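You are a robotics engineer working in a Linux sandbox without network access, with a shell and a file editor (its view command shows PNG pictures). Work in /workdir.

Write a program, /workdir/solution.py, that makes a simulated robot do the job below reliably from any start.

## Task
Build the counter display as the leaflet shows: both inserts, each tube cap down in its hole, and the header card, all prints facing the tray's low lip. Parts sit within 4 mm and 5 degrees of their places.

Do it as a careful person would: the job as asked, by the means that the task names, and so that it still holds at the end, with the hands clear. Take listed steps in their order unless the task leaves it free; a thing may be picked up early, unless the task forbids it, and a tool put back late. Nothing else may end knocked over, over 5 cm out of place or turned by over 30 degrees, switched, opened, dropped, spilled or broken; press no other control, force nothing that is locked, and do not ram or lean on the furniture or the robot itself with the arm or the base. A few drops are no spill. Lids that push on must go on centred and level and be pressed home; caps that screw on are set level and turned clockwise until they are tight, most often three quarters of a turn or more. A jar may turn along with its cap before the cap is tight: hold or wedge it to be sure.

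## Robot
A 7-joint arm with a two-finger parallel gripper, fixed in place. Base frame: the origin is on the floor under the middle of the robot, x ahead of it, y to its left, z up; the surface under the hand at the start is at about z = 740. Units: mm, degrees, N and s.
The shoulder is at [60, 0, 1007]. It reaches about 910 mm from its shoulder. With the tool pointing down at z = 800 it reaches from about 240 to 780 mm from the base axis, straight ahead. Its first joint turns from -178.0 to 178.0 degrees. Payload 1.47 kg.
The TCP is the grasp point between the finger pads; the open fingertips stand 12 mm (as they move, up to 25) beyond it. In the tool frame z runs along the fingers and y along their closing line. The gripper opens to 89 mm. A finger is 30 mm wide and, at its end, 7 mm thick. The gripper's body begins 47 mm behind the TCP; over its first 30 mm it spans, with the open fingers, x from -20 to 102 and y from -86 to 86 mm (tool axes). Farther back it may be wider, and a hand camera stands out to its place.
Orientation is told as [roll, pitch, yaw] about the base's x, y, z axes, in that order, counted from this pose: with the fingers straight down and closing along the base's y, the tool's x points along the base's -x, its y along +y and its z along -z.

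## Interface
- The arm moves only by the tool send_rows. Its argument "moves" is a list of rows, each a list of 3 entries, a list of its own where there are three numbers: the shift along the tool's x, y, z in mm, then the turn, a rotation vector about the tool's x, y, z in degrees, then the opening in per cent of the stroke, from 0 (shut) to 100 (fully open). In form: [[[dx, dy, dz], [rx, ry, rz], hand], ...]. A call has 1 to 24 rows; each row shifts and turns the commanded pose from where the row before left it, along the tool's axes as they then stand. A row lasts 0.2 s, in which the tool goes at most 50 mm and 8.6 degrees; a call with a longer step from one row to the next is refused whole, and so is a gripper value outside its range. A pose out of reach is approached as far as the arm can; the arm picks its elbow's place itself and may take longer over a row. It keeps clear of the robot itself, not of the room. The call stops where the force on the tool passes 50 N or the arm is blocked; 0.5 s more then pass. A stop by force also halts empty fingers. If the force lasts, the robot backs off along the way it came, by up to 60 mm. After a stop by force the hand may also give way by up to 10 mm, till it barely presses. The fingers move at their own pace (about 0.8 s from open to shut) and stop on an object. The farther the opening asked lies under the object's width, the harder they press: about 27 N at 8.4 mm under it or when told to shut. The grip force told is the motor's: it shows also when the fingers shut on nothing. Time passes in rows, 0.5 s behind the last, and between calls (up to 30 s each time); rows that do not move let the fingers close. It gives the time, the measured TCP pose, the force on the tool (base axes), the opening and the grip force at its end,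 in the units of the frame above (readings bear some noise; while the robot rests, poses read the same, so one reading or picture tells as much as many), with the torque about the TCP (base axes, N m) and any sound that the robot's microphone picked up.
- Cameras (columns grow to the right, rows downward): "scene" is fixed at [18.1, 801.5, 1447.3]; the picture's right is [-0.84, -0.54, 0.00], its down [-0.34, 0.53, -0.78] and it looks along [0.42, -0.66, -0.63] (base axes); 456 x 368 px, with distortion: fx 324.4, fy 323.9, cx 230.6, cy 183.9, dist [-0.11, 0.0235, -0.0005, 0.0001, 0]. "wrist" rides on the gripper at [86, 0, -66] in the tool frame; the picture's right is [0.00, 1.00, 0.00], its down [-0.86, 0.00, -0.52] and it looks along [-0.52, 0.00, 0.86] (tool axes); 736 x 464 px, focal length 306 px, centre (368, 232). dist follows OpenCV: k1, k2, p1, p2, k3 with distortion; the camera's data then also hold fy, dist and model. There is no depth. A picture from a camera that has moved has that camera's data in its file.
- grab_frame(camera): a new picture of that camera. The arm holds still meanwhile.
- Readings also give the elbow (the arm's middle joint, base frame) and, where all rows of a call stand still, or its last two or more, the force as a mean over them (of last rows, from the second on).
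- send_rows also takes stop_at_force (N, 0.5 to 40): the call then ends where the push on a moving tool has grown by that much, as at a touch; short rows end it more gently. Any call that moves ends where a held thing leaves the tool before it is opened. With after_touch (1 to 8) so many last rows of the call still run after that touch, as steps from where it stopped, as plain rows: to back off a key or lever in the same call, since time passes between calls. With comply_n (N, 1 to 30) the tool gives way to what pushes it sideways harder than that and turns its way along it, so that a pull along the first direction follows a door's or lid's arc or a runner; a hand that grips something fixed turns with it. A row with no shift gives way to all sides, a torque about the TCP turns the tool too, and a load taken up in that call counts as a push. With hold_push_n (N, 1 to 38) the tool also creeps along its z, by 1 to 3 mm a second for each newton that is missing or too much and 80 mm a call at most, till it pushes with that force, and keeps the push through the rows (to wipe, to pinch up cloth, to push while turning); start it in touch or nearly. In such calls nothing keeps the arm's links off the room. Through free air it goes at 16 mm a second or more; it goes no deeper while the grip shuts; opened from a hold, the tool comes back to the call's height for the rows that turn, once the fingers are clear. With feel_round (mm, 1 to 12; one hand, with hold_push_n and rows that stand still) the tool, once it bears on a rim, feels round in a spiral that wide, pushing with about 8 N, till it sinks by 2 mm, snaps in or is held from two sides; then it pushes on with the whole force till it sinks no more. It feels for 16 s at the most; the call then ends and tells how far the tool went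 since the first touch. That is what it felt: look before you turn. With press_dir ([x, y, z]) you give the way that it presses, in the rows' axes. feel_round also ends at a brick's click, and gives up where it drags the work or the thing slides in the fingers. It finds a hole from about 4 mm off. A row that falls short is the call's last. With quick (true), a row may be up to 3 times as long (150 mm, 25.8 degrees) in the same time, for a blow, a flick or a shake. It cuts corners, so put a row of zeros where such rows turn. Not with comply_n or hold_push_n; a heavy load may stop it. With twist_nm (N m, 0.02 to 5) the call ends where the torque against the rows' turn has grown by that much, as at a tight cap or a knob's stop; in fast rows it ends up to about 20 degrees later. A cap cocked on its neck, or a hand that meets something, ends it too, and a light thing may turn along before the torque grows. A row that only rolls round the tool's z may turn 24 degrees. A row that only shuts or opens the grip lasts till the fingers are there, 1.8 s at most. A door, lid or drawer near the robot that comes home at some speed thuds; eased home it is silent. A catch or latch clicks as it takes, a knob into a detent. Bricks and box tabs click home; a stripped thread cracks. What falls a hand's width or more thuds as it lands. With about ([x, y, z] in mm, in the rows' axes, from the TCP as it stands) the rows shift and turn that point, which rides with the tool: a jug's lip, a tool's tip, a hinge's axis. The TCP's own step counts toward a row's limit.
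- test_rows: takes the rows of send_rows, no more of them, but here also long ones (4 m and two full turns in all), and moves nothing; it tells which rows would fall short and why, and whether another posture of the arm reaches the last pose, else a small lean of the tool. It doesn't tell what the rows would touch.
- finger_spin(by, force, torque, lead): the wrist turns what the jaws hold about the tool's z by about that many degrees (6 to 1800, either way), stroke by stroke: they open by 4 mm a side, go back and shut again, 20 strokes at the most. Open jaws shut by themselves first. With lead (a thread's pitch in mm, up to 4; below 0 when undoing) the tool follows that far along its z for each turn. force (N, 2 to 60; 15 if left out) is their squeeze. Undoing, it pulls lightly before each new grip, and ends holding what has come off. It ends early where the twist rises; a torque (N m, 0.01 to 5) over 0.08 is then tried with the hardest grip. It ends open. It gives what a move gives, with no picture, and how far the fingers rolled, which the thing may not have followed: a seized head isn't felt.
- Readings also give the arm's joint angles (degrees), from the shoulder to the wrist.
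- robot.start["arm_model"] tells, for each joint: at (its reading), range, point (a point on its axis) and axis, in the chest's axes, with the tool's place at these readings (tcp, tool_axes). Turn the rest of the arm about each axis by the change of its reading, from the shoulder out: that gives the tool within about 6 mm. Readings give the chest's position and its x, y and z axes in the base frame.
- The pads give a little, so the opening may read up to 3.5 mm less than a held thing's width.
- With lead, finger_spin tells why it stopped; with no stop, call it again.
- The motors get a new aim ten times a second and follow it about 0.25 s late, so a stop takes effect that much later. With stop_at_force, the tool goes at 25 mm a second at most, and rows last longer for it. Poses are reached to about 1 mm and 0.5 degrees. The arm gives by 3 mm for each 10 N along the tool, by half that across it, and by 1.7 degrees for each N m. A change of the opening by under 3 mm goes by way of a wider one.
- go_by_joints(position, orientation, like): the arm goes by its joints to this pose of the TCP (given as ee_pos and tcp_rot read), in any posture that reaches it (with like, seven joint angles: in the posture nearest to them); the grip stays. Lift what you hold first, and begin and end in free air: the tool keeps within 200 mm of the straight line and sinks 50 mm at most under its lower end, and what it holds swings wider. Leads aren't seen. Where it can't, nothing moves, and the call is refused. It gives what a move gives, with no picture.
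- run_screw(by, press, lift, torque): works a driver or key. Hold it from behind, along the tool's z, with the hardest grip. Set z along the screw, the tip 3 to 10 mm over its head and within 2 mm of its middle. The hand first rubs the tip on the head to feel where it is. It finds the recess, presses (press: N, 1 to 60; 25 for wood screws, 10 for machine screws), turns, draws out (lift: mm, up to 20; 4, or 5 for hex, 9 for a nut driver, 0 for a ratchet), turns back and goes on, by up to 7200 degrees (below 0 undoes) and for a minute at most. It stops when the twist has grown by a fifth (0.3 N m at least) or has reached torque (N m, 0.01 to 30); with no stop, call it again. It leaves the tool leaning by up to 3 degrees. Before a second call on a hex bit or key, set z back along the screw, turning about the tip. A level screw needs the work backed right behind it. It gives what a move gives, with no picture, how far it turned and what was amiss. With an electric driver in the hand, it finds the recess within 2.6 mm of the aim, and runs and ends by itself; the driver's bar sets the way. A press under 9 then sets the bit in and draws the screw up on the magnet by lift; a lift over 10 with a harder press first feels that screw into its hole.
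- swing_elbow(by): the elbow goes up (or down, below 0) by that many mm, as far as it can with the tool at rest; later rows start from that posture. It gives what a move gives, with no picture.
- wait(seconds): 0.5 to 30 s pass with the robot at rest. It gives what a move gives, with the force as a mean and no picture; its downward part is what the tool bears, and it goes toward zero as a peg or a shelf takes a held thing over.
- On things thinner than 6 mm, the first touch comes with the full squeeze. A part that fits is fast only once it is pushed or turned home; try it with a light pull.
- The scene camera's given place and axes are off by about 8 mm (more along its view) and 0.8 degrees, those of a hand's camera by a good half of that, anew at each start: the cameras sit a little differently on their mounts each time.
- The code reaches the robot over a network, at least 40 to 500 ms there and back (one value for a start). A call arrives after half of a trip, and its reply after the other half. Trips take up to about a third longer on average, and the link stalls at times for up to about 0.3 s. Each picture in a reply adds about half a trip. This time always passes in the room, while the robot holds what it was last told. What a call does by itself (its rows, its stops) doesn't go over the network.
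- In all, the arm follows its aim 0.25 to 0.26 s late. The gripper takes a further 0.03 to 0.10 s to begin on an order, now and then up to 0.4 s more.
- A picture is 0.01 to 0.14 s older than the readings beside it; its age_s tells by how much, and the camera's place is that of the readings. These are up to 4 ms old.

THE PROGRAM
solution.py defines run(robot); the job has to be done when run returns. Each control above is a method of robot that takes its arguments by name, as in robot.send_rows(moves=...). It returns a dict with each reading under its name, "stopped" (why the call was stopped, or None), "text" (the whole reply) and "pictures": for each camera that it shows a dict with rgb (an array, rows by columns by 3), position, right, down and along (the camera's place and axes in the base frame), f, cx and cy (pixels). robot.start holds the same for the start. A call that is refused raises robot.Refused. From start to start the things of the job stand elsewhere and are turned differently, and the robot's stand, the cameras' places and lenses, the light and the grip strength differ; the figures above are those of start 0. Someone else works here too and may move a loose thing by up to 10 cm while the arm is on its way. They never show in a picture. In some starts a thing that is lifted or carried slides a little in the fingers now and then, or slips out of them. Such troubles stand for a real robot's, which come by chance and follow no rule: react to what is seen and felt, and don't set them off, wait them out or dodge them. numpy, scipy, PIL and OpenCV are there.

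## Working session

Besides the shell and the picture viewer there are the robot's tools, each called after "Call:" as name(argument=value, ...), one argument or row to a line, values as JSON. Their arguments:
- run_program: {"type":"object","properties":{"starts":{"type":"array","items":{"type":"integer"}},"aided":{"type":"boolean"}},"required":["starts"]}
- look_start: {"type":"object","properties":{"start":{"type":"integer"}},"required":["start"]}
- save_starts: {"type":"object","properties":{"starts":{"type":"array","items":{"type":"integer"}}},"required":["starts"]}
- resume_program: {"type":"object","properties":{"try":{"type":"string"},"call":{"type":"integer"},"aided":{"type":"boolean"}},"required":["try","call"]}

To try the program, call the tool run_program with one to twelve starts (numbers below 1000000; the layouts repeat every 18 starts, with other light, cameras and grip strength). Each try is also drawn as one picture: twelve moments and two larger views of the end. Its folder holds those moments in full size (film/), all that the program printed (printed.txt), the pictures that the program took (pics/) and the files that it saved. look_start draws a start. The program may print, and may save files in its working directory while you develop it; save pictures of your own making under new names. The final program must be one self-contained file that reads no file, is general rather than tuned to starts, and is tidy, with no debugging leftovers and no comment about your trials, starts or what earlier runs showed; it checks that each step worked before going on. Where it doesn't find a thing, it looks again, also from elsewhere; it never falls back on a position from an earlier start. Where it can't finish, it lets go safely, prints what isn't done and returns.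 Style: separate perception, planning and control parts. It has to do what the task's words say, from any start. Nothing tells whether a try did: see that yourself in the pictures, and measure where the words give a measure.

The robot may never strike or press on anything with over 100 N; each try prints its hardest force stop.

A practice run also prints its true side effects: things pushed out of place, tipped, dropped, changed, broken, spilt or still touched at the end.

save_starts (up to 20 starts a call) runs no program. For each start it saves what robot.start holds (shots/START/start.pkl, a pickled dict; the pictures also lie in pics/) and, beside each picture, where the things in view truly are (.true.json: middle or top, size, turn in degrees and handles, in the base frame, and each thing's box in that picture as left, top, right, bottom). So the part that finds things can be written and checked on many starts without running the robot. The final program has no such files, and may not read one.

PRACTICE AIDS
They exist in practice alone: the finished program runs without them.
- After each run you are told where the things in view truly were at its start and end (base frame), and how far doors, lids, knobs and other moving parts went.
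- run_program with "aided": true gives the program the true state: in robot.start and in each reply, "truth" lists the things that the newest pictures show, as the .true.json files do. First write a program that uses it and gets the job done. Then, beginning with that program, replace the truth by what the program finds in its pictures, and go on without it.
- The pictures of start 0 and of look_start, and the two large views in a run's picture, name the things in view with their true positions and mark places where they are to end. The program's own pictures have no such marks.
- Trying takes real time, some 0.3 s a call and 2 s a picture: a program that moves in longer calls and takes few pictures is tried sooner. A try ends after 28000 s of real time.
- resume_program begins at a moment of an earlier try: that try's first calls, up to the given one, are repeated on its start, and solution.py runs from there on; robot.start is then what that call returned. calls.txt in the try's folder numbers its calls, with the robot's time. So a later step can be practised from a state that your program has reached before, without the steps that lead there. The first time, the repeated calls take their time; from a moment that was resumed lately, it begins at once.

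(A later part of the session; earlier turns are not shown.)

```bash
cd /workdir && cat dev/src/a_head.py dev/src/b_parts.py
```

```text
"""Builds the counter display: two inserts, eight tubes and the header card go into the tray.

Units are millimetres, degrees and newtons. Poses are 4 x 4 matrices in the base frame.
"""
import collections
import copy
import itertools
from dataclasses import dataclass, field, replace

import cv2
import numpy as np
from scipy.sparse.csgraph import dijkstra
from scipy.spatial.transform import Rotation


# ======================================================================================
# Geometry
# ======================================================================================

UP = np.array([0.0, 0, 1])


def frame(at=(0, 0, 0), yaw=0.0, pitch=0.0, roll=0.0):
    """The pose at a point, rolled about x, then pitched about y, then turned about z."""
    pose = np.eye(4)
    pose[:3, :3] = Rotation.from_euler("xyz", [roll, pitch, yaw], degrees=True).as_matrix()
    pose[:3, 3] = at
    return pose


def twisted(twist):
    """The pose of a shift and a rotation vector."""
    pose = np.eye(4)
    pose[:3, :3] = Rotation.from_rotvec(twist[3:6], degrees=True).as_matrix()
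    pose[:3, 3] = twist[:3]
    return pose


def twist_between(start, end):
    """The shift and the rotation vector that lead from one pose to another, in the first one's axes."""
    step = inverse(start) @ end
    return np.r_[step[:3, 3], Rotation.from_matrix(step[:3, :3]).as_rotvec(degrees=True)]


def apart(one, other):
    """The distance and the angle between two poses."""
    twist = twist_between(one, other)
    return np.linalg.norm(twist[:3]), np.linalg.norm(twist[3:])


def shifted(pose, shift):
    moved = pose.copy()
    moved[:3, 3] += shift
    return moved


def raised(pose, height):
    return shifted(pose, (0, 0, height))


def inverse(pose):
    return np.linalg.inv(pose)


def placed(poses, points):
    """Points given in the axes of one pose, or of a stack of poses, in the base frame."""
    return points @ np.swapaxes(poses[..., :3, :3], -1, -2) + poses[..., None, :3, 3]


def heading(pose):
    """The azimuth of a pose's x axis."""
    return np.degrees(np.arctan2(pose[1, 0], pose[0, 0]))


def wrapped(angle):
    return (angle + 180) % 360 - 180


def unit(vectors):
    return vectors / np.maximum(np.linalg.norm(vectors, axis=-1, keepdims=True), 1e-9)


def lattice(xs, ys, zs):
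    return np.array(list(itertools.product(xs, ys, zs)), float)


def circle(radius, centre, count=24):
    angles = np.linspace(0, 2 * np.pi, count, endpoint=False)
    return np.c_[np.cos(angles), np.sin(angles), 0 * angles] * radius + centre


def ramp(values, low, high):
    return np.clip((values - low) / (high - low), 0, 1)


# ======================================================================================
# The parts and the leaflet's plan
# ======================================================================================
# A part's origin is the middle of its underside, z is up and the print faces -y.
# The underside of a tube is its cap.

TABLE_HEIGHT = 740.0
TRAY_FLOOR, TRAY_RIM = 4.0, 38.0
WELL_FRONT, WELL_BACK, SLOT_MIDDLE = -60.4, 53.7, 58.7
INSERT_LENGTH, INSERT_WIDTH = 189.0, 55.0
INSERT_HEIGHTS = {"tall insert": 54.0, "low insert": 32.0}
INSERT_PLACES = {"tall insert": WELL_BACK - 28.4, "low insert": WELL_FRONT + 29.2}
HOLE_PITCH, HOLE_RADIUS, HOLE_DEPTH = 47.0, 13.4, 18.0
HOLE_XS = HOLE_PITCH * np.array([-1.5, -0.5, 0.5, 1.5])
TUBE_LENGTH, CRIMP_WIDTH, CAP_RADIUS, CAP_HEIGHT = 100.0, 38.0, 12.0, 17.5
CARD_WIDTH, CARD_HEIGHT, CARD_THICKNESS, CARD_FOOT = 189.0, 200.0, 2.8, 8.0
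TUBE_ROWS = {"tall insert": ("cream", "cream", "pink", "pink"), "low insert": ("pink", "green", "green", "green")}


@dataclass
class Patch:
    """Points that show a colour, or any other colour, to a camera on the side that they face."""
    colour: str
    points: np.ndarray
    shown: bool = True
    facing: tuple = None


@dataclass
class Rim:
    """Points on the border of a coloured surface, with the directions out of it and in which it faces.

    In pictures the colour ends there, or gives way to a "darker" or "paler" one.
    """
    colour: str
    points: np.ndarray
    outward: np.ndarray
    facing: np.ndarray
    beyond: str = "darker"


@dataclass
class Rest:
    """A way in which a part rests: its pose in the axes of a spot, and the patches that it shows.

    The spot may be raised by several heights and be turned in several ways. The first patch lies
    at the spot and is tried with the print toward the robot; the second is the one that tells most about the turn.
    """
    pose: np.ndarray
    patches: list
    yaws: range
    pitches: range = range(1)
    rolls: range = range(1)
    heights: range = range(1)


@dataclass
class Shape:
    """What a part looks like and which room it takes.

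    pieces:  the corners of the convex pieces that make up the part; colour fills its outline
    boxes:   (pose, half size) of boxes that cover it
    rests:   the ways in which it rests, the usual one first
    grain:   the step in which it is sought
    sure:    the share of its edges that a close view must show for it to be there
    """
    pieces: list
    colour: str
    boxes: list
    rests: dict
    rims: list = field(default_factory=list)
    grain: float = 8.0
    sure: float = 0.55

    def __post_init__(self):
        self.corners = np.vstack(self.pieces)
        self.middle = (self.corners.min(0) + self.corners.max(0)) / 2


def box(xs, ys, zs, pose=np.eye(4)):
    low, high = np.array([xs, ys, zs], float).T
    return pose @ frame((low + high) / 2), (high - low) / 2


def both(half):
    return (-half, half)


def tray_shape():
    side = [(-63.5, 0), (63.5, 0), (63.5, TRAY_RIM), (24, TRAY_RIM), (-63.5, 20)]
    around = np.r_[lattice(both(110), (-45, 0, 45), [25]), lattice((-75, -25, 25, 75), both(75), [25])]
    patches = [Patch("brown", lattice([0], [0], (5, 15))),
               Patch("brown", lattice((-92, -45, 45, 92), (-56, 0, 56), [15])),
               Patch("brown", around, shown=False)]
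    boxes = [box(both(99), both(63.5), (0, 20)), box(both(99), (WELL_BACK, 63.5), (0, TRAY_RIM)),
             box((-99, -96), (-30, 63.5), (0, TRAY_RIM)), box((96, 99), (-30, 63.5), (0, TRAY_RIM))]
    corners = np.array([(x, y, z) for x in both(99) for y, z in side], float)
    return Shape([corners], "brown", boxes, {"upright": Rest(np.eye(4), patches, range(-90, 90, 6))}, sure=0.5)


def insert_shape(height):
    xs, ys = both(INSERT_LENGTH / 2), both(INSERT_WIDTH / 2)
    spokes = circle(1, (0, 0, 0), 32)
    rims = [Rim("tan", HOLE_RADIUS * spokes + (x, 0, height), -spokes, UP) for x in HOLE_XS]
    for sign in both(1):
        rims += [Rim("tan", lattice(np.linspace(-92, 92, 47), [sign * ys[1]], [height]), (0, sign, 0), UP),
                 Rim("tan", lattice([sign * xs[1]], np.linspace(-25, 25, 13), [height]), (sign, 0, 0), UP)]
    around = np.r_[lattice(both(103), (-15, 15), [height]), lattice((-70, 0, 70), both(36), [height])]
    patches = [Patch("tan", lattice([0], [0], [height])),
               Patch("tan", np.r_[lattice((-88, -47, 0, 47, 88), (-21, 21), [height]), lattice(both(47), [0], [height])]),
               Patch("bright tan", lattice(HOLE_XS, both(5), [height]), shown=False),
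               Patch("bright tan", around, shown=False)]
    rests = {"upright": Rest(np.eye(4), patches, range(-90, 90, 5)),
             "askew": Rest(frame((0, 0, -height)), patches, range(-90, 90, 9), range(-12, 13, 12), range(-30, 31, 15),
                           range(int(height), int(height) + 50, 9))}
    return Shape([lattice(xs, ys, (0, height))], "tan", [box(xs, ys, (0, height))], rests, rims, grain=6.0)


def tube_section(height):
    """Half the width and half the thickness of a tube at a height."""
    return np.array([np.interp(height, (CAP_HEIGHT, 93), (CAP_RADIUS, half)) for half in (CRIMP_WIDTH / 2, 0.8)])


def tube_face(xs, zs):
    """Points on a tube's printed face."""
    return np.array([(x, -0.85 * tube_section(z)[1], z) for x in xs for z in zs])


def tube_shape(colour):
    sections = [circle(1, (0, 0, z), 32) * (*tube_section(z), 1) for z in (0, CAP_HEIGHT, 36, 55, 74, 93, TUBE_LENGTH)]
    body = np.r_[tube_face(both(6), (30, 45)), tube_face(both(9), (60, 75))]
    beside = np.r_[lattice(both(20), [0], (10, 40)), lattice(both(25), [0], (70, 95)), lattice(both(8), [0], [109])]
    lying = [Patch(colour + " print", tube_face((-8, 0, 8), (42, 50, 58))), Patch(colour + " print", body),
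             Patch(colour, np.r_[tube_face((-12, 0, 12), [90]), tube_face(both(5), [24])]),
             Patch("white", tube_face((-5, 0, 5), (5, 11))), Patch("table", beside),
             Patch(colour, tube_face([0], (-8, 7)), shown=False)]
    standing = [Patch(colour + " print", lattice([0], [0], (30, 55, 80))), Patch(colour + " print", body * (1, 0, 1)),
                Patch(colour, lattice((-12, 0, 12), [0], [88])),
                Patch(colour, np.r_[lattice([0], both(20), (25, 55)), lattice(both(10), both(12), [95])], shown=False)]
    print_up = frame((0, 0, 8), roll=-98) @ frame((0, 0, -TUBE_LENGTH / 2))
    neck, crimp = Patch(colour + " print", lattice([0], [0], (22, 30))), Patch(colour, lattice([0], [0], (88, 92)))
    aloft = [Patch(colour + " print", lattice([0], [0], (45, 60, 75))), Patch(colour, lattice(both(14), [0], (88, 96))),
             Patch(colour, np.r_[lattice(both(26), [0], [92]), lattice(both(12), [0], [108])], shown=False)]
    rests = {"lying": Rest(print_up, lying, range(-180, 180, 10)),
             "upright": Rest(np.eye(4), standing, range(-90, 90, 10)),
             "askew": Rest(frame(pitch=90) @ frame((0, 0, -90)), [crimp, Patch("white", lattice([0], [0], (4, 12))), neck, *aloft],
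                           range(-180, 180, 12), range(-84, 61, 12), range(0, 180, 45), range(3, 140, 6)),
             "wedged": Rest(frame((0, 0, -12)), [neck, crimp, *aloft],
                            range(-90, 90, 20), range(-30, 31, 6), range(-30, 31, 6), range(-6, 9, 7))}
    boxes = [box(both(15.5), both(12.5), (0, 55)), box(both(CRIMP_WIDTH / 2), both(7.5), (55, TUBE_LENGTH))]
    spokes = circle(1, (0, 0, 0), 32)
    rims = [Rim("coloured", sections[1], -UP, spokes, "paler"), Rim("cap", sections[0], -UP, spokes)]
    return Shape([np.r_[pair] for pair in zip(sections, sections[1:])], "part", boxes, rests, rims, grain=5.0, sure=0.5)


def card_shape():
    xs, ys, front = both(CARD_WIDTH / 2), both(CARD_THICKNESS / 2), (0, -1, 0)
    patches = [Patch("card", lattice([0], [0], (55, 90)), facing=front),
               Patch("card", lattice((-84, -40, 40, 84), [0], (55, 90)), facing=front),
               Patch("card", lattice(both(80), [0], (10, 25)), facing=front),
               Patch("card", lattice(both(106), [0], (20, 60, 100)), shown=False, facing=front),
               Patch("pale", lattice(np.linspace(-80, 80, 7), [-3], (160, 188)), facing=front),
               Patch("white", lattice((-48, -16, 16, 48), [-16], [12]))]
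    around = np.r_[lattice(both(105), [0], (15, 70, 130, 185)), lattice((-80, -27, 27, 80), [0], (-10, 210))]
    fallen = [Patch("print", lattice((-55, 0, 55), [0], (45, 100, 155))), Patch("print", lattice(both(82), [0], (12, 100, 188))),
              Patch("print", lattice((-82, -27, 27, 82), [0], (12, 188))), Patch("print", around, shown=False)]
    rests = {"upright": Rest(frame((0, 0, CARD_FOOT), roll=2), patches, range(-180, 180, 5)),
             "askew": Rest(frame(roll=-90) @ frame((0, 0, -CARD_HEIGHT / 2)), fallen, range(-180, 180, 10),
                           range(-12, 13, 12), range(0, 85, 12), range(2, 160, 12))}
    rims = [Rim("lit board", lattice(np.linspace(-90, 90, 16), [y], [CARD_HEIGHT]), (0, np.sign(y), 0), UP) for y in ys]
    for x in xs:
        end, across = (np.sign(x), 0, 0), np.linspace(-0.6, 0.6, 4)
        rims += [*[Rim("board", lattice([x], [y], np.arange(10, CARD_HEIGHT, 8)), (0, np.sign(y), 0), end) for y in ys],
                 Rim("board", lattice([x], across, [0]), -UP, end),
                 Rim("board", lattice([x], across, [CARD_HEIGHT]), UP, end, "paler")]
    return Shape([lattice(xs, ys, (0, CARD_HEIGHT))], "print", [box(xs, ys, (0, CARD_HEIGHT))], rests, rims, sure=0.3)


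def brink_shape():
    """A stretch of the table's edge. The table lies toward +y, and the box is its top."""
    xs = range(-200, 201, 40)
    patches = [Patch("table", lattice([0], (8, 30), [0])), Patch("table", lattice(xs, [-8], [0]), shown=False),
               Patch("table", lattice(xs, [8], [0]))]
    return Shape([lattice(both(200), (0, 25), [0])], "table", [box(both(1500), (0, 1500), (-60, 0))],
                 {"upright": Rest(np.eye(4), patches, range(-120, -59, 3))})


def block_shape():
    xs, ys = both(60), both(35)
    return Shape([lattice(xs, ys, (0, 34))], "white", [box(xs, ys, (0, 34))], {})


def obstacle_shape():
    return Shape([lattice(both(40), both(40), (0, 60))], "part", [box(both(40), both(40), (0, 60))], {})


def leaflet_shape():
    slant = frame(roll=-27)
    sheet = lambda xs, zs: placed(slant, lattice(xs, [0], zs))
    patches = [Patch("table", lattice([0], [-14], [0])),
               Patch("paper", sheet(np.linspace(-195, 195, 9), [9])),
               Patch("paper", sheet(both(198), (40, 80, 120))),
               Patch("coloured", sheet((35, 50, 65, 130, 150, 170), (42, 58))),
               Patch("table", lattice(np.linspace(-195, 195, 7), [-14], [0])),
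               *[Patch("table", sheet([x], (3, 12, 21, 30))) for x in both(226)]]
    corners = np.r_[sheet(both(210), (0, 297)), lattice(both(210), [193], [0])]
    boxes = [box(both(210), (0, 60), (0, 297), slant), box(both(210), (60, 193), (0, 110))]
    return Shape([corners], "paper", boxes, {"upright": Rest(np.eye(4), patches, range(-135, -45, 3))}, grain=10.0)


def tin_shape():
    patches = [Patch("blue", lattice([0], [0], (15, 35))), Patch("blue", circle(22, (0, 0, 20), 8)),
               Patch("blue", circle(55, (0, 0, 5), 8), shown=False)]
    corners = np.r_[circle(35, (0, 0, 0)), circle(35, (0, 0, 110))]
    return Shape([corners], "part", [box(both(40), both(40), (0, 120))], {"upright": Rest(np.eye(4), patches, range(1))})


SHAPES = {"tray": tray_shape(), "card": card_shape(), "block": block_shape(), "leaflet": leaflet_shape(),
          "tin": tin_shape(), "obstacle": obstacle_shape(), "brink": brink_shape(),
          **{name: insert_shape(height) for name, height in INSERT_HEIGHTS.items()},
          **{colour + " tube": tube_shape(colour) for colour in ("cream", "pink", "green")}}


@dataclass(eq=False)
class Thing:
    """A part in the room. rest is how it rests, or "held", or "built" once in the display.

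    riders are things that move with it, with their poses in its axes.
    """
    kind: str
    pose: np.ndarray
    rest: str = "upright"
    riders: tuple = ()

    @property
    def shape(self):
        return SHAPES[self.kind]

    @property
    def middle(self):
        return placed(self.pose, self.shape.middle[None])[0]

    @property
    def is_tube(self):
        return self.kind.endswith("tube")

    @property
    def is_fallen_card(self):
        return self.kind == "card" and self.rest == "askew"

    def at(self, pose, rest=None):
        return replace(self, pose=pose, rest=rest or self.rest)

    def spun(self, yaw=0.0, pitch=0.0):
        """The thing turned about its own axes through its middle."""
        return self.at(self.pose @ frame(self.shape.middle, yaw, pitch) @ frame(-self.shape.middle))


def block_of(card):
    """The slotted block in which a card stands."""
    level = frame((*card.pose[:2, 3], card.pose[2, 3] - CARD_FOOT), heading(card.pose))
    return Thing("block", level)


def solids(things):
    """The boxes that cover some things: poses that map into each box's axes, and half sizes."""
    boxes = [(inverse(thing.pose @ pose), half) for thing in things for pose, half in thing.shape.boxes]
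    return np.reshape([pose for pose, _ in boxes], (-1, 4, 4)), np.reshape([half for _, half in boxes], (-1, 3))
```

```bash
cd /workdir && cat dev/src/c_see.py
```

```text
# ======================================================================================
# Perception
# ======================================================================================

# How far a fit may move a thing: shifts along, then turns about, its level axes or those of the pinch.
ON_TABLE = np.array([30, 30, 0, 0, 0, 15.0])
LEANING = np.array([3, 3, 0, 2, 0, 1.0])
ASKEW = np.array([30, 30, 15, 20, 20, 20.0])
BETWEEN_PADS = np.array([10, 1, 10, 1, 10, 0.5])
DANGLING = np.array([5, 0.2, 0.15, 2, 1.2, 0])
GRIPPED = np.array([3, 0.15, 0, 2, 0, 0.1])
HANGING = np.array([0.25, 0.15, 8, 2, 3, 0.1])
NESTED = np.array([1, 1, 0, 0, 0, 0.5])
IN_SLOT = np.array([1.5, 1, 0, 2, 0, 0.5])
MOUNT_SPREAD = np.array([6, 6, 12, 0.8, 0.8, 0.8])
SPOTS_ASKEW = 1500


def colour_maps(rgb, grey):
    """For each named colour, how well each pixel shows it (0 to 1), judged against the table's grey."""
    red, green, blue = np.moveaxis(np.log((rgb + 6) / (grey + 6)), -1, 0)
    hue = np.degrees(np.arctan2(blue - green, red - green))
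    strength, light = np.hypot(blue - green, red - green), green

    def tint(low, high, least):
        return ramp(hue, low - 4, low + 4) * ramp(hue, high + 4, high - 4) * ramp(strength, 0.7 * least, 1.3 * least)

    plain = ramp(strength, 0.14, 0.08)
    maps = {"plain": plain * ramp(light, -1.2, -0.9), "coloured": 1 - plain,
            "white": plain * ramp(light, 0.15, 0.3), "cap": ramp(strength, 0.34, 0.24) * ramp(light, -0.9, -0.6),
            "table": plain * ramp(light, 0.38, 0.24) * ramp(light, -1.2, -0.9),
            "paper": ramp(strength, 0.2, 0.14) * ramp(light, 0.1, 0.24),
            "pale": ramp(strength, 0.3, 0.22) * ramp(light, 0.05, 0.25),
            "brown": tint(-56, -15, 0.17) * ramp(light, -0.1, -0.3),
            "card": tint(-62, -20, 0.09) * ramp(light, 0.2, 0.0),
            "tan": tint(-74, -46, 0.24),
            "pink": tint(-22, 30, 0.13), "green": tint(-170, -98, 0.13), "blue": tint(105, 165, 0.3),
            "cream": tint(-92, -44, 0.09),
            "board": tint(-95, -35, 0.08) * ramp(strength, 0.36, 0.28) * ramp(light, -0.7, -0.5),
            "black": ramp(light, -0.8, -1.0) * ramp(strength, 0.3, 0.2)}
    maps.update({"cream print": np.maximum(maps["cream"], maps["brown"]), "pink print": maps["pink"],
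                 "green print": maps["green"], "cream": maps["cream"] * ramp(strength, 0.44, 0.35)})
    maps["bright tan"] = maps["tan"] * ramp(light, -0.2, 0.0)
    maps["lit board"] = np.maximum(maps["board"], maps["pale"])
    maps["part"] = np.maximum(maps["coloured"], maps["white"])
    maps["print"] = np.maximum(maps["card"], maps["lit board"])
    return {name: (255 * values).astype(np.uint8) for name, values in maps.items()}


class View:
    """One picture of the wrist camera, taken at a pose of the tool."""

    def __init__(self, picture, tool, eye):
        self.eye, self.given = eye, tool @ eye.given
        self.focal, self.centre = picture["f"], np.array([picture["cx"], picture["cy"]]) - 0.5
        self.rgb = cv2.GaussianBlur(np.asarray(picture["rgb"], np.float32), (0, 0), 0.6)
        self.maps = colour_maps(cv2.GaussianBlur(self.rgb, (0, 0), 0.7), self._table_grey())
        self.open = ~self._hand()

    @property
    def pose(self):
        return self.given @ self.eye.mount

    def project(self, points, pose=None):
        """The pixels of some points; those that are not in front of the lens fall far outside."""
        pose = self.pose if pose is None else pose
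        seen = (points - pose[:3, 3]) @ pose[:3, :3]
        ahead = seen[..., 2:] > 15
        return np.where(ahead, seen[..., :2] / np.where(ahead, seen[..., 2:], 1) * self.focal + self.centre, -1e4)

    def lookup(self, image, pixels):
        """The values of an image at the nearest pixels, zero outside it."""
        height, width = image.shape[:2]
        column, row = np.moveaxis(np.rint(pixels).astype(int), -1, 0)
        inside = (column > 1) & (column < width - 2) & (row > 1) & (row < height - 2)
        return image[row * inside, column * inside] * inside

    def colours(self, pixels):
        return cv2.remap(self.rgb, pixels.astype(np.float32), None, cv2.INTER_LINEAR, borderMode=cv2.BORDER_REPLICATE)

    def hides(self, things, points):
        """Which points lie behind or in any of the things, or close to the outline of a held one."""
        into, half = solids(things)
        half = half + np.reshape([1.5 * (thing.rest == "held") for thing in things for _ in thing.shape.boxes], (-1, 1))
        start, end = placed(into, self.pose[None, :3, 3]), placed(into, points)
        along = end - start + 1e-9
        low, high = (-half[:, None] - start) / along, (half[:, None] - start) / along
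        enters, leaves = np.minimum(low, high).max(-1), np.maximum(low, high).min(-1)
        return ((enters < leaves) & (enters < 0.995) & (leaves > 0)).any(0)

    def cover(self, thing):
        """Takes a thing's outline out of the part of the picture that is looked at."""
        corners = thing.shape.corners
        spokes = np.linspace(corners, corners.mean(0), 12).reshape(-1, 3)
        pixels = self.project(placed(thing.pose, spokes))
        pixels = pixels[pixels[:, 0] > -1e4]
        if len(pixels) > 2:
            mask = np.zeros(self.open.shape, np.uint8)
            cv2.fillConvexPoly(mask, cv2.convexHull(pixels.astype(np.int32)), 1)
            self.open = self.open & (cv2.dilate(mask, np.ones((5, 5), np.uint8)) == 0)

    def _table_grey(self):
        """The table's colour in this picture: the commonest one near the last known."""
        pixels = self.project(lattice(range(400, 780, 6), range(-330, 560, 6), [self.eye.table]))
        pixels = pixels[self.lookup(np.ones(self.rgb.shape[:2], bool), pixels)]
        if len(pixels) > 150:
            seen = np.log(self.colours(pixels[:, None])[:, 0] + 6)
            seen = seen[seen[:, 1] > np.log(55)]
            grey = np.median(seen, 0) if self.eye.grey is None else np.log(self.eye.grey + 6)
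            for spread in (0.14, 0.08, 0.06):
                off = seen - grey
                alike = seen[(np.ptp(off, axis=1) < spread) & (np.abs(off[:, 1]) < 0.3)]
                if len(alike) > 60:
                    grey = np.median(alike, 0)
            if self.eye.grey is None:
                self.eye.grey = np.exp(grey) - 6
            return (np.exp(grey) - 6).astype(np.float32)
        return np.float32([120, 120, 120] if self.eye.grey is None else self.eye.grey)

    def _hand(self):
        black = (self.maps["black"] > 128).astype(np.uint8)
        black[:int(self.centre[1]) + 25] = 0
        black = cv2.morphologyEx(black, cv2.MORPH_OPEN, np.ones((7, 7), np.uint8))
        black = cv2.morphologyEx(black, cv2.MORPH_CLOSE, np.ones((9, 9), np.uint8))
        return cv2.dilate(black, np.ones((9, 9), np.uint8)) > 0


@dataclass
class Edges:
    """Points of a thing, in its own axes, with the edges found for them in one view."""
    view: View
    points: np.ndarray
    normals: np.ndarray
    pixels: np.ndarray
    sought: int

    def misfit(self, pose, camera=None):
        return ((self.view.project(placed(pose, self.points), camera) - self.pixels) * self.normals).sum(1)


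def silhouette(view, thing):
    """Points along a thing's outline in a view, with the outward normals there."""
    points, normals, hulls = [], [], []
    for corners in thing.shape.pieces:
        pixels = view.project(placed(thing.pose, corners))
        if pixels.min() <= -1e4:
            return np.zeros((0, 3)), np.zeros((0, 2))
        first = cv2.convexHull(pixels.astype(np.float32), returnPoints=False)[:, 0]
        second = np.roll(first, -1)
        sides = pixels[second] - pixels[first]
        outward = unit(sides[:, ::-1] * (1, -1))
        outward *= np.sign((outward * (pixels[first] - pixels[first].mean(0))).sum(1, keepdims=True))
        ends = np.r_[0, np.cumsum(np.minimum(np.linalg.norm(sides, axis=1), 300))]
        side, share = np.divmod(np.interp(np.arange(1, ends[-1], 3), ends, np.arange(len(ends))), 1)
        side = side.astype(int)
        points.append(corners[first[side]] + share[:, None] * (corners[second[side]] - corners[first[side]]))
        normals.append(outward[side])
        hulls.append((outward, (outward * pixels[first]).sum(1)))
    points, normals = np.vstack(points), np.vstack(normals)
    pixels = view.project(placed(thing.pose, points))
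    outer = np.all([(pixels @ outward.T - levels).max(1) > -0.15 for outward, levels in hulls], axis=0)
    return points[outer], normals[outer]


def rim_line(view, thing, rim):
    """The points of a rim that face the camera, with the normals that lead away from its colour."""
    pixels, ahead, outside = (view.project(placed(thing.pose, rim.points + step))
                              for step in (0, np.cross(rim.outward, rim.facing), rim.outward))
    normals = unit((ahead - pixels)[:, ::-1] * (1, -1))
    normals *= np.sign(((outside - pixels) * normals).sum(1, keepdims=True))
    seen = ((placed(inverse(thing.pose), view.pose[None, :3, 3]) - rim.points) * rim.facing).sum(1) > 0
    return rim.points[seen], normals[seen]


def find_edges(view, thing, line, colour, reach, blockers, beyond=None):
    """Seeks, along each normal of a line, the strongest step from a colour to another, or to a darker or paler one."""
    points, normals = line
    world = placed(thing.pose, points)
    pixels = view.project(world)
    free = view.lookup(view.open, pixels) & ~view.hides(blockers, world)
    points, normals, pixels = points[free], normals[free], pixels[free]
    if not len(points):
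        return Edges(view, points, normals, pixels, 0)
    offsets = np.arange(-reach, reach + 0.01, 0.25)
    along = lambda extra: pixels[:, None] + normals[:, None] * (offsets[None, :, None] + extra)
    step = np.linalg.norm(view.colours(along(0.9)) - view.colours(along(-0.9)), axis=-1)
    inner, outer = (view.lookup(view.maps[colour], along(extra)).astype(int) for extra in (-2.2, 2.2))
    ends = outer < inner - 80
    if beyond == "darker":
        ends |= view.colours(along(2.2)).sum(-1) < 0.82 * view.colours(along(-2.2)).sum(-1)
    elif beyond == "paler":
        ends |= view.colours(along(2.2)).min(-1) > 1.18 * view.colours(along(-2.2)).min(-1)
    peak = (step >= np.roll(step, 1, 1)) & (step >= np.roll(step, -1, 1)) & (np.abs(offsets) < reach)
    merit = step * (peak & ends & (inner > 110) & view.lookup(view.open, along(2.2))) * (1 - 0.3 * np.abs(offsets) / reach)
    best, rows = merit.argmax(1).clip(1, len(offsets) - 2), np.arange(len(points))
    before, here, after = (step[rows, best + k] for k in (-1, 0, 1))
    offset = offsets[best] + 0.125 * (after - before) / np.maximum(2 * here - before - after, 1e-3)
    found = merit[rows, best] > 9
    return Edges(view, points[found], normals[found], (pixels + normals * offset[:, None])[found], len(points))


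def edges_of(view, thing, reach, blockers):
    """The edges of a thing in a view. Those that lie in shadow or against a like colour are left out."""
    shape, facing = thing.shape, -unit(view.pose[:3, 3] - thing.middle) @ thing.pose[:3, 1]
    (points, normals), rims = silhouette(view, thing), shape.rims
    wanted, colour = np.full(len(points), thing.rest in shape.rests), shape.colour
    if thing.kind == "card":
        wanted[:] = (abs(facing) if thing.rest == "askew" else facing) > 0.2
        rims = [rim for rim in rims if abs(facing) < 0.06 or (abs(facing) < 0.35 and rim.outward[1] * facing >= 0)]
        blockers = [*blockers, block_of(thing)] if thing.rest == "upright" else blockers
    elif thing.is_tube:
        dangling = thing.rest == "held" and abs(facing) < 0.2
        wanted = (thing.rest in ("lying", "askew")) | ((points[:, 2] > CAP_HEIGHT) & (not dangling))
        rims = rims if dangling else rims[:1]
        colour = thing.kind.replace("tube", "print") if thing.rest in ("upright", "wedged") else colour
    lines = [((points[wanted], normals[wanted]), colour, "darker" if thing.is_tube else None)]
    lines += [(rim_line(view, thing, rim), rim.colour, rim.beyond) for rim in rims]
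    return [find_edges(view, thing, line, colour, reach, blockers, beyond) for line, colour, beyond in lines if len(line[0])]


def joint_edges(view, thing, reach, blockers):
    """The edges of a thing and of the inserts that ride in it, all as points of the thing."""
    group = [thing, *[rider.at(thing.pose @ rider.pose) for rider in thing.riders]]
    return [replace(found, points=placed(inverse(thing.pose) @ part.pose, found.points))
            for part in group if part is thing or part.kind in INSERT_HEIGHTS
            for found in edges_of(view, part, reach, [*blockers, *[other for other in group if other is not part]])]


def adjusted(misfit, values, spread, scale):
    """The values, expected within a spread around zero, that make the misfits small; outliers count for little."""
    errors = misfit(values)
    slopes = np.stack([(misfit(values + 0.01 * step) - errors) / 0.01 for step in np.eye(len(values))], axis=1)
    change = np.zeros(len(values))
    for _ in range(8):
        weighted = slopes.T / (1 + ((errors + slopes @ change) / scale) ** 2)
        change = -np.linalg.solve(weighted @ slopes + np.diag(spread ** -2.0), weighted @ errors + values / spread ** 2)
    return values + change


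@dataclass
class Fit:
    """A thing at a fitted pose, with how many of its edges were found there, and their share of those in view."""
    thing: Thing
    count: int
    share: float


def nudged(thing, twist, pivot=None):
    """A thing's pose after a twist in the axes of a pivot, by default the level ones at its origin."""
    pivot = frame(thing.pose[:3, 3], heading(thing.pose)) if pivot is None else pivot
    return pivot @ twisted(twist) @ inverse(pivot) @ thing.pose


class Eye:
    """Finds things in views. Learns how the camera really sits on the hand and how high the table is."""

    def __init__(self, picture, tool):
        camera = frame(picture["position"])
        camera[:3, :3] = Rotation.from_matrix(np.transpose([picture["right"], picture["down"], picture["along"]])).as_matrix()
        self.given, self.mount = inverse(tool) @ camera, np.eye(4)
        self.table = TABLE_HEIGHT
        self.grey = None

    @staticmethod
    def likeness(views, patches, poses):
        """For each pose, how well the views show the patches (0 to 1); unseen patches count for little."""
        total = np.zeros(len(poses))
        for patch in patches:
            world = placed(poses, patch.points)
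            shown, seen = np.zeros(world.shape[:2]), np.zeros(world.shape[:2])
            for view in views:
                pixels = view.project(world)
                weight = view.lookup(view.open, pixels).astype(float)
                if patch.facing is not None:
                    sight = unit(view.pose[:3, 3] - world)
                    weight *= ramp((sight * (poses[:, :3, :3] @ patch.facing)[:, None]).sum(-1), 0.08, 0.3)
                shown += weight * view.lookup(view.maps[patch.colour], pixels) / 255
                seen += weight
            share = (shown if patch.shown else seen - shown) / np.maximum(seen, 1e-6)
            trust = np.minimum(seen, 1)
            total += np.log(0.02 + 0.98 * ((share * trust).sum(1) + 0.1) / (trust.sum(1) + 0.3))
        return np.exp(total / len(patches))

    def shows(self, views, thing):
        """How well the views show a thing at its pose; a tube may lie on either face."""
        poses = [thing.pose, thing.pose @ frame(yaw=180)] if thing.is_tube else [thing.pose]
        return self.likeness(views, thing.shape.rests[thing.rest].patches, np.array(poses)).max()

    def misses(self, view, thing, others):
        """Whether a view shows the whole place of a thing that rests on the table, and the thing is not there."""
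        if thing.rest not in ("lying", "upright"):
            return False
        points = placed(thing.pose, thing.shape.rests[thing.rest].patches[1].points)
        sight = view.pose[:3, 3] - thing.middle
        if np.linalg.norm(sight) > 520 or unit(sight) @ (-thing.pose[:3, 1] if thing.kind == "card" else (0, 0, 1)) < 0.45:
            return False
        clear = view.lookup(view.open, view.project(points)) & ~view.hides(others, points)
        return clear.all() and self.shows([view], thing) < 0.35

    def search(self, views, kind, rest, spots, count=1):
        """The likeliest poses of a kind of thing near some spots, as (likeness, thing)."""
        shape = SHAPES[kind]
        way = shape.rests[rest]

        def posed(places):
            poses = np.tile(np.eye(4), (len(places), 1, 1))
            poses[:, :3, :3] = Rotation.from_euler("xyz", places[:, 3:], degrees=True).as_matrix()
            poses[:, :3, 3] = places[:, :3]
            return poses @ way.pose

        def rated(places, patches):
            parts = np.array_split(places, len(places) // 20000 + 1) if len(places) else []
            return np.concatenate([[]] + [self.likeness(views, patches, posed(part)) for part in parts])

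        spots = np.vstack([spots + height * UP for height in way.heights])
        scores = rated(np.c_[spots, np.tile((0, 0, -90), (len(spots), 1))], way.patches[:1])
        best = np.argsort(-scores)[:SPOTS_ASKEW if rest == "askew" else None]
        spots = spots[best[scores[best] > 0.4]]
        turns = lattice(way.rolls, way.pitches, way.yaws)
        places = np.c_[np.repeat(spots, len(turns), 0), np.tile(turns, (len(spots), 1))]
        places = places[rated(places, way.patches[1:2]) > 0.5]
        scores, found = rated(places, way.patches), []
        steps = [shape.grain] * 2 + [span.step * (len(span) > 1) for span in (way.heights, way.rolls, way.pitches, way.yaws)]
        around = np.random.default_rng(0).uniform(-0.7, 0.7, (400, 6)) * steps
        while len(found) < count and scores.max(initial=0) > 0.3:
            near = places[scores.argmax()] + around
            fine = rated(near, way.patches)
            thing = Thing(kind, posed(near[fine >= fine.max() - 0.01].mean(0, keepdims=True))[0], rest)
            found.append((fine.max(), thing))
            middles = placed(inverse(thing.pose) @ posed(places), shape.middle[None])[:, 0]
            scores[(np.abs(middles - shape.middle) < np.ptp(shape.corners, axis=0) / 2 + 12).all(1)] = 0
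        return sorted(found, key=lambda entry: -entry[0])

    def fit(self, views, thing, freedom=ON_TABLE, blockers=(), reaches=(7, 4, 2, 2), pivot=None):
        """Moves a thing till its edges lie on those in the views."""
        axes = np.eye(6)[freedom > 0]
        values, moved = np.zeros(len(axes)), thing
        for reach in reaches:
            edges = [found for view in views for found in joint_edges(view, moved, reach, blockers)]

            def misfit(trial):
                pose = nudged(thing, trial @ axes, pivot)
                return np.concatenate([[]] + [found.misfit(pose) for found in edges])

            values = adjusted(misfit, values, axes @ freedom, max(0.5, reach / 4))
            moved = thing.at(nudged(thing, values @ axes, pivot))
        count = sum((np.abs(found.misfit(moved.pose)) < 1).sum() for found in edges)
        return Fit(moved, count, count / max(20, sum(found.sought for found in edges)))

    def best_fit(self, view, thing, freedom, starts, blockers=(), pivot=None):
        """Of the fits that begin at some twists away from a thing's pose, the one that explains most edges."""
        fits = [self.fit([view], thing.at(nudged(thing, np.array(start, float), pivot)), freedom, blockers,
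                         (12, 7, 4, 2, 2), pivot) for start in starts]
        return max(fits, key=lambda fit: (fit.share > thing.shape.sure, fit.count))

    def steady_fit(self, view, thing, freedom, starts, blockers):
        """The fit of a thing that has most likely stayed where it was; a far one has to explain clearly more edges."""
        near = self.fit([view], thing, freedom, blockers, (4, 2, 2))
        far = self.best_fit(view, thing, freedom, starts, blockers)
        return far if far.count > 1.2 * near.count else near

    def calibrate(self, views, things, blockers=(), reaches=(6, 4, 2, 2)):
        """Fits the camera's mount and the places of some things on the table to the views, all at once."""
        spread = np.r_[MOUNT_SPREAD, np.tile(ON_TABLE[[0, 1, 5]], len(things))]

        def posed(trial):
            return [nudged(thing, np.r_[x, y, 0, 0, 0, yaw]) for thing, (x, y, yaw) in zip(things, trial[6:].reshape(-1, 3))]

        for reach in reaches:
            pairs = [(thing, found) for thing in things for view in views
                     for found in edges_of(view, thing, reach, [other for other in blockers if other is not thing])]

            def misfit(trial):
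                cameras = {view: view.given @ twisted(trial) for view in views}
                poses = dict(zip(things, posed(trial)))
                return np.concatenate([[]] + [found.misfit(poses[thing], cameras[found.view]) for thing, found in pairs])

            start = np.r_[twist_between(np.eye(4), self.mount), np.zeros(3 * len(things))]
            values = adjusted(misfit, start, spread, max(0.5, reach / 4))
            for thing, pose in zip(things, posed(values)):
                thing.pose = pose
            self.mount = twisted(values)
```

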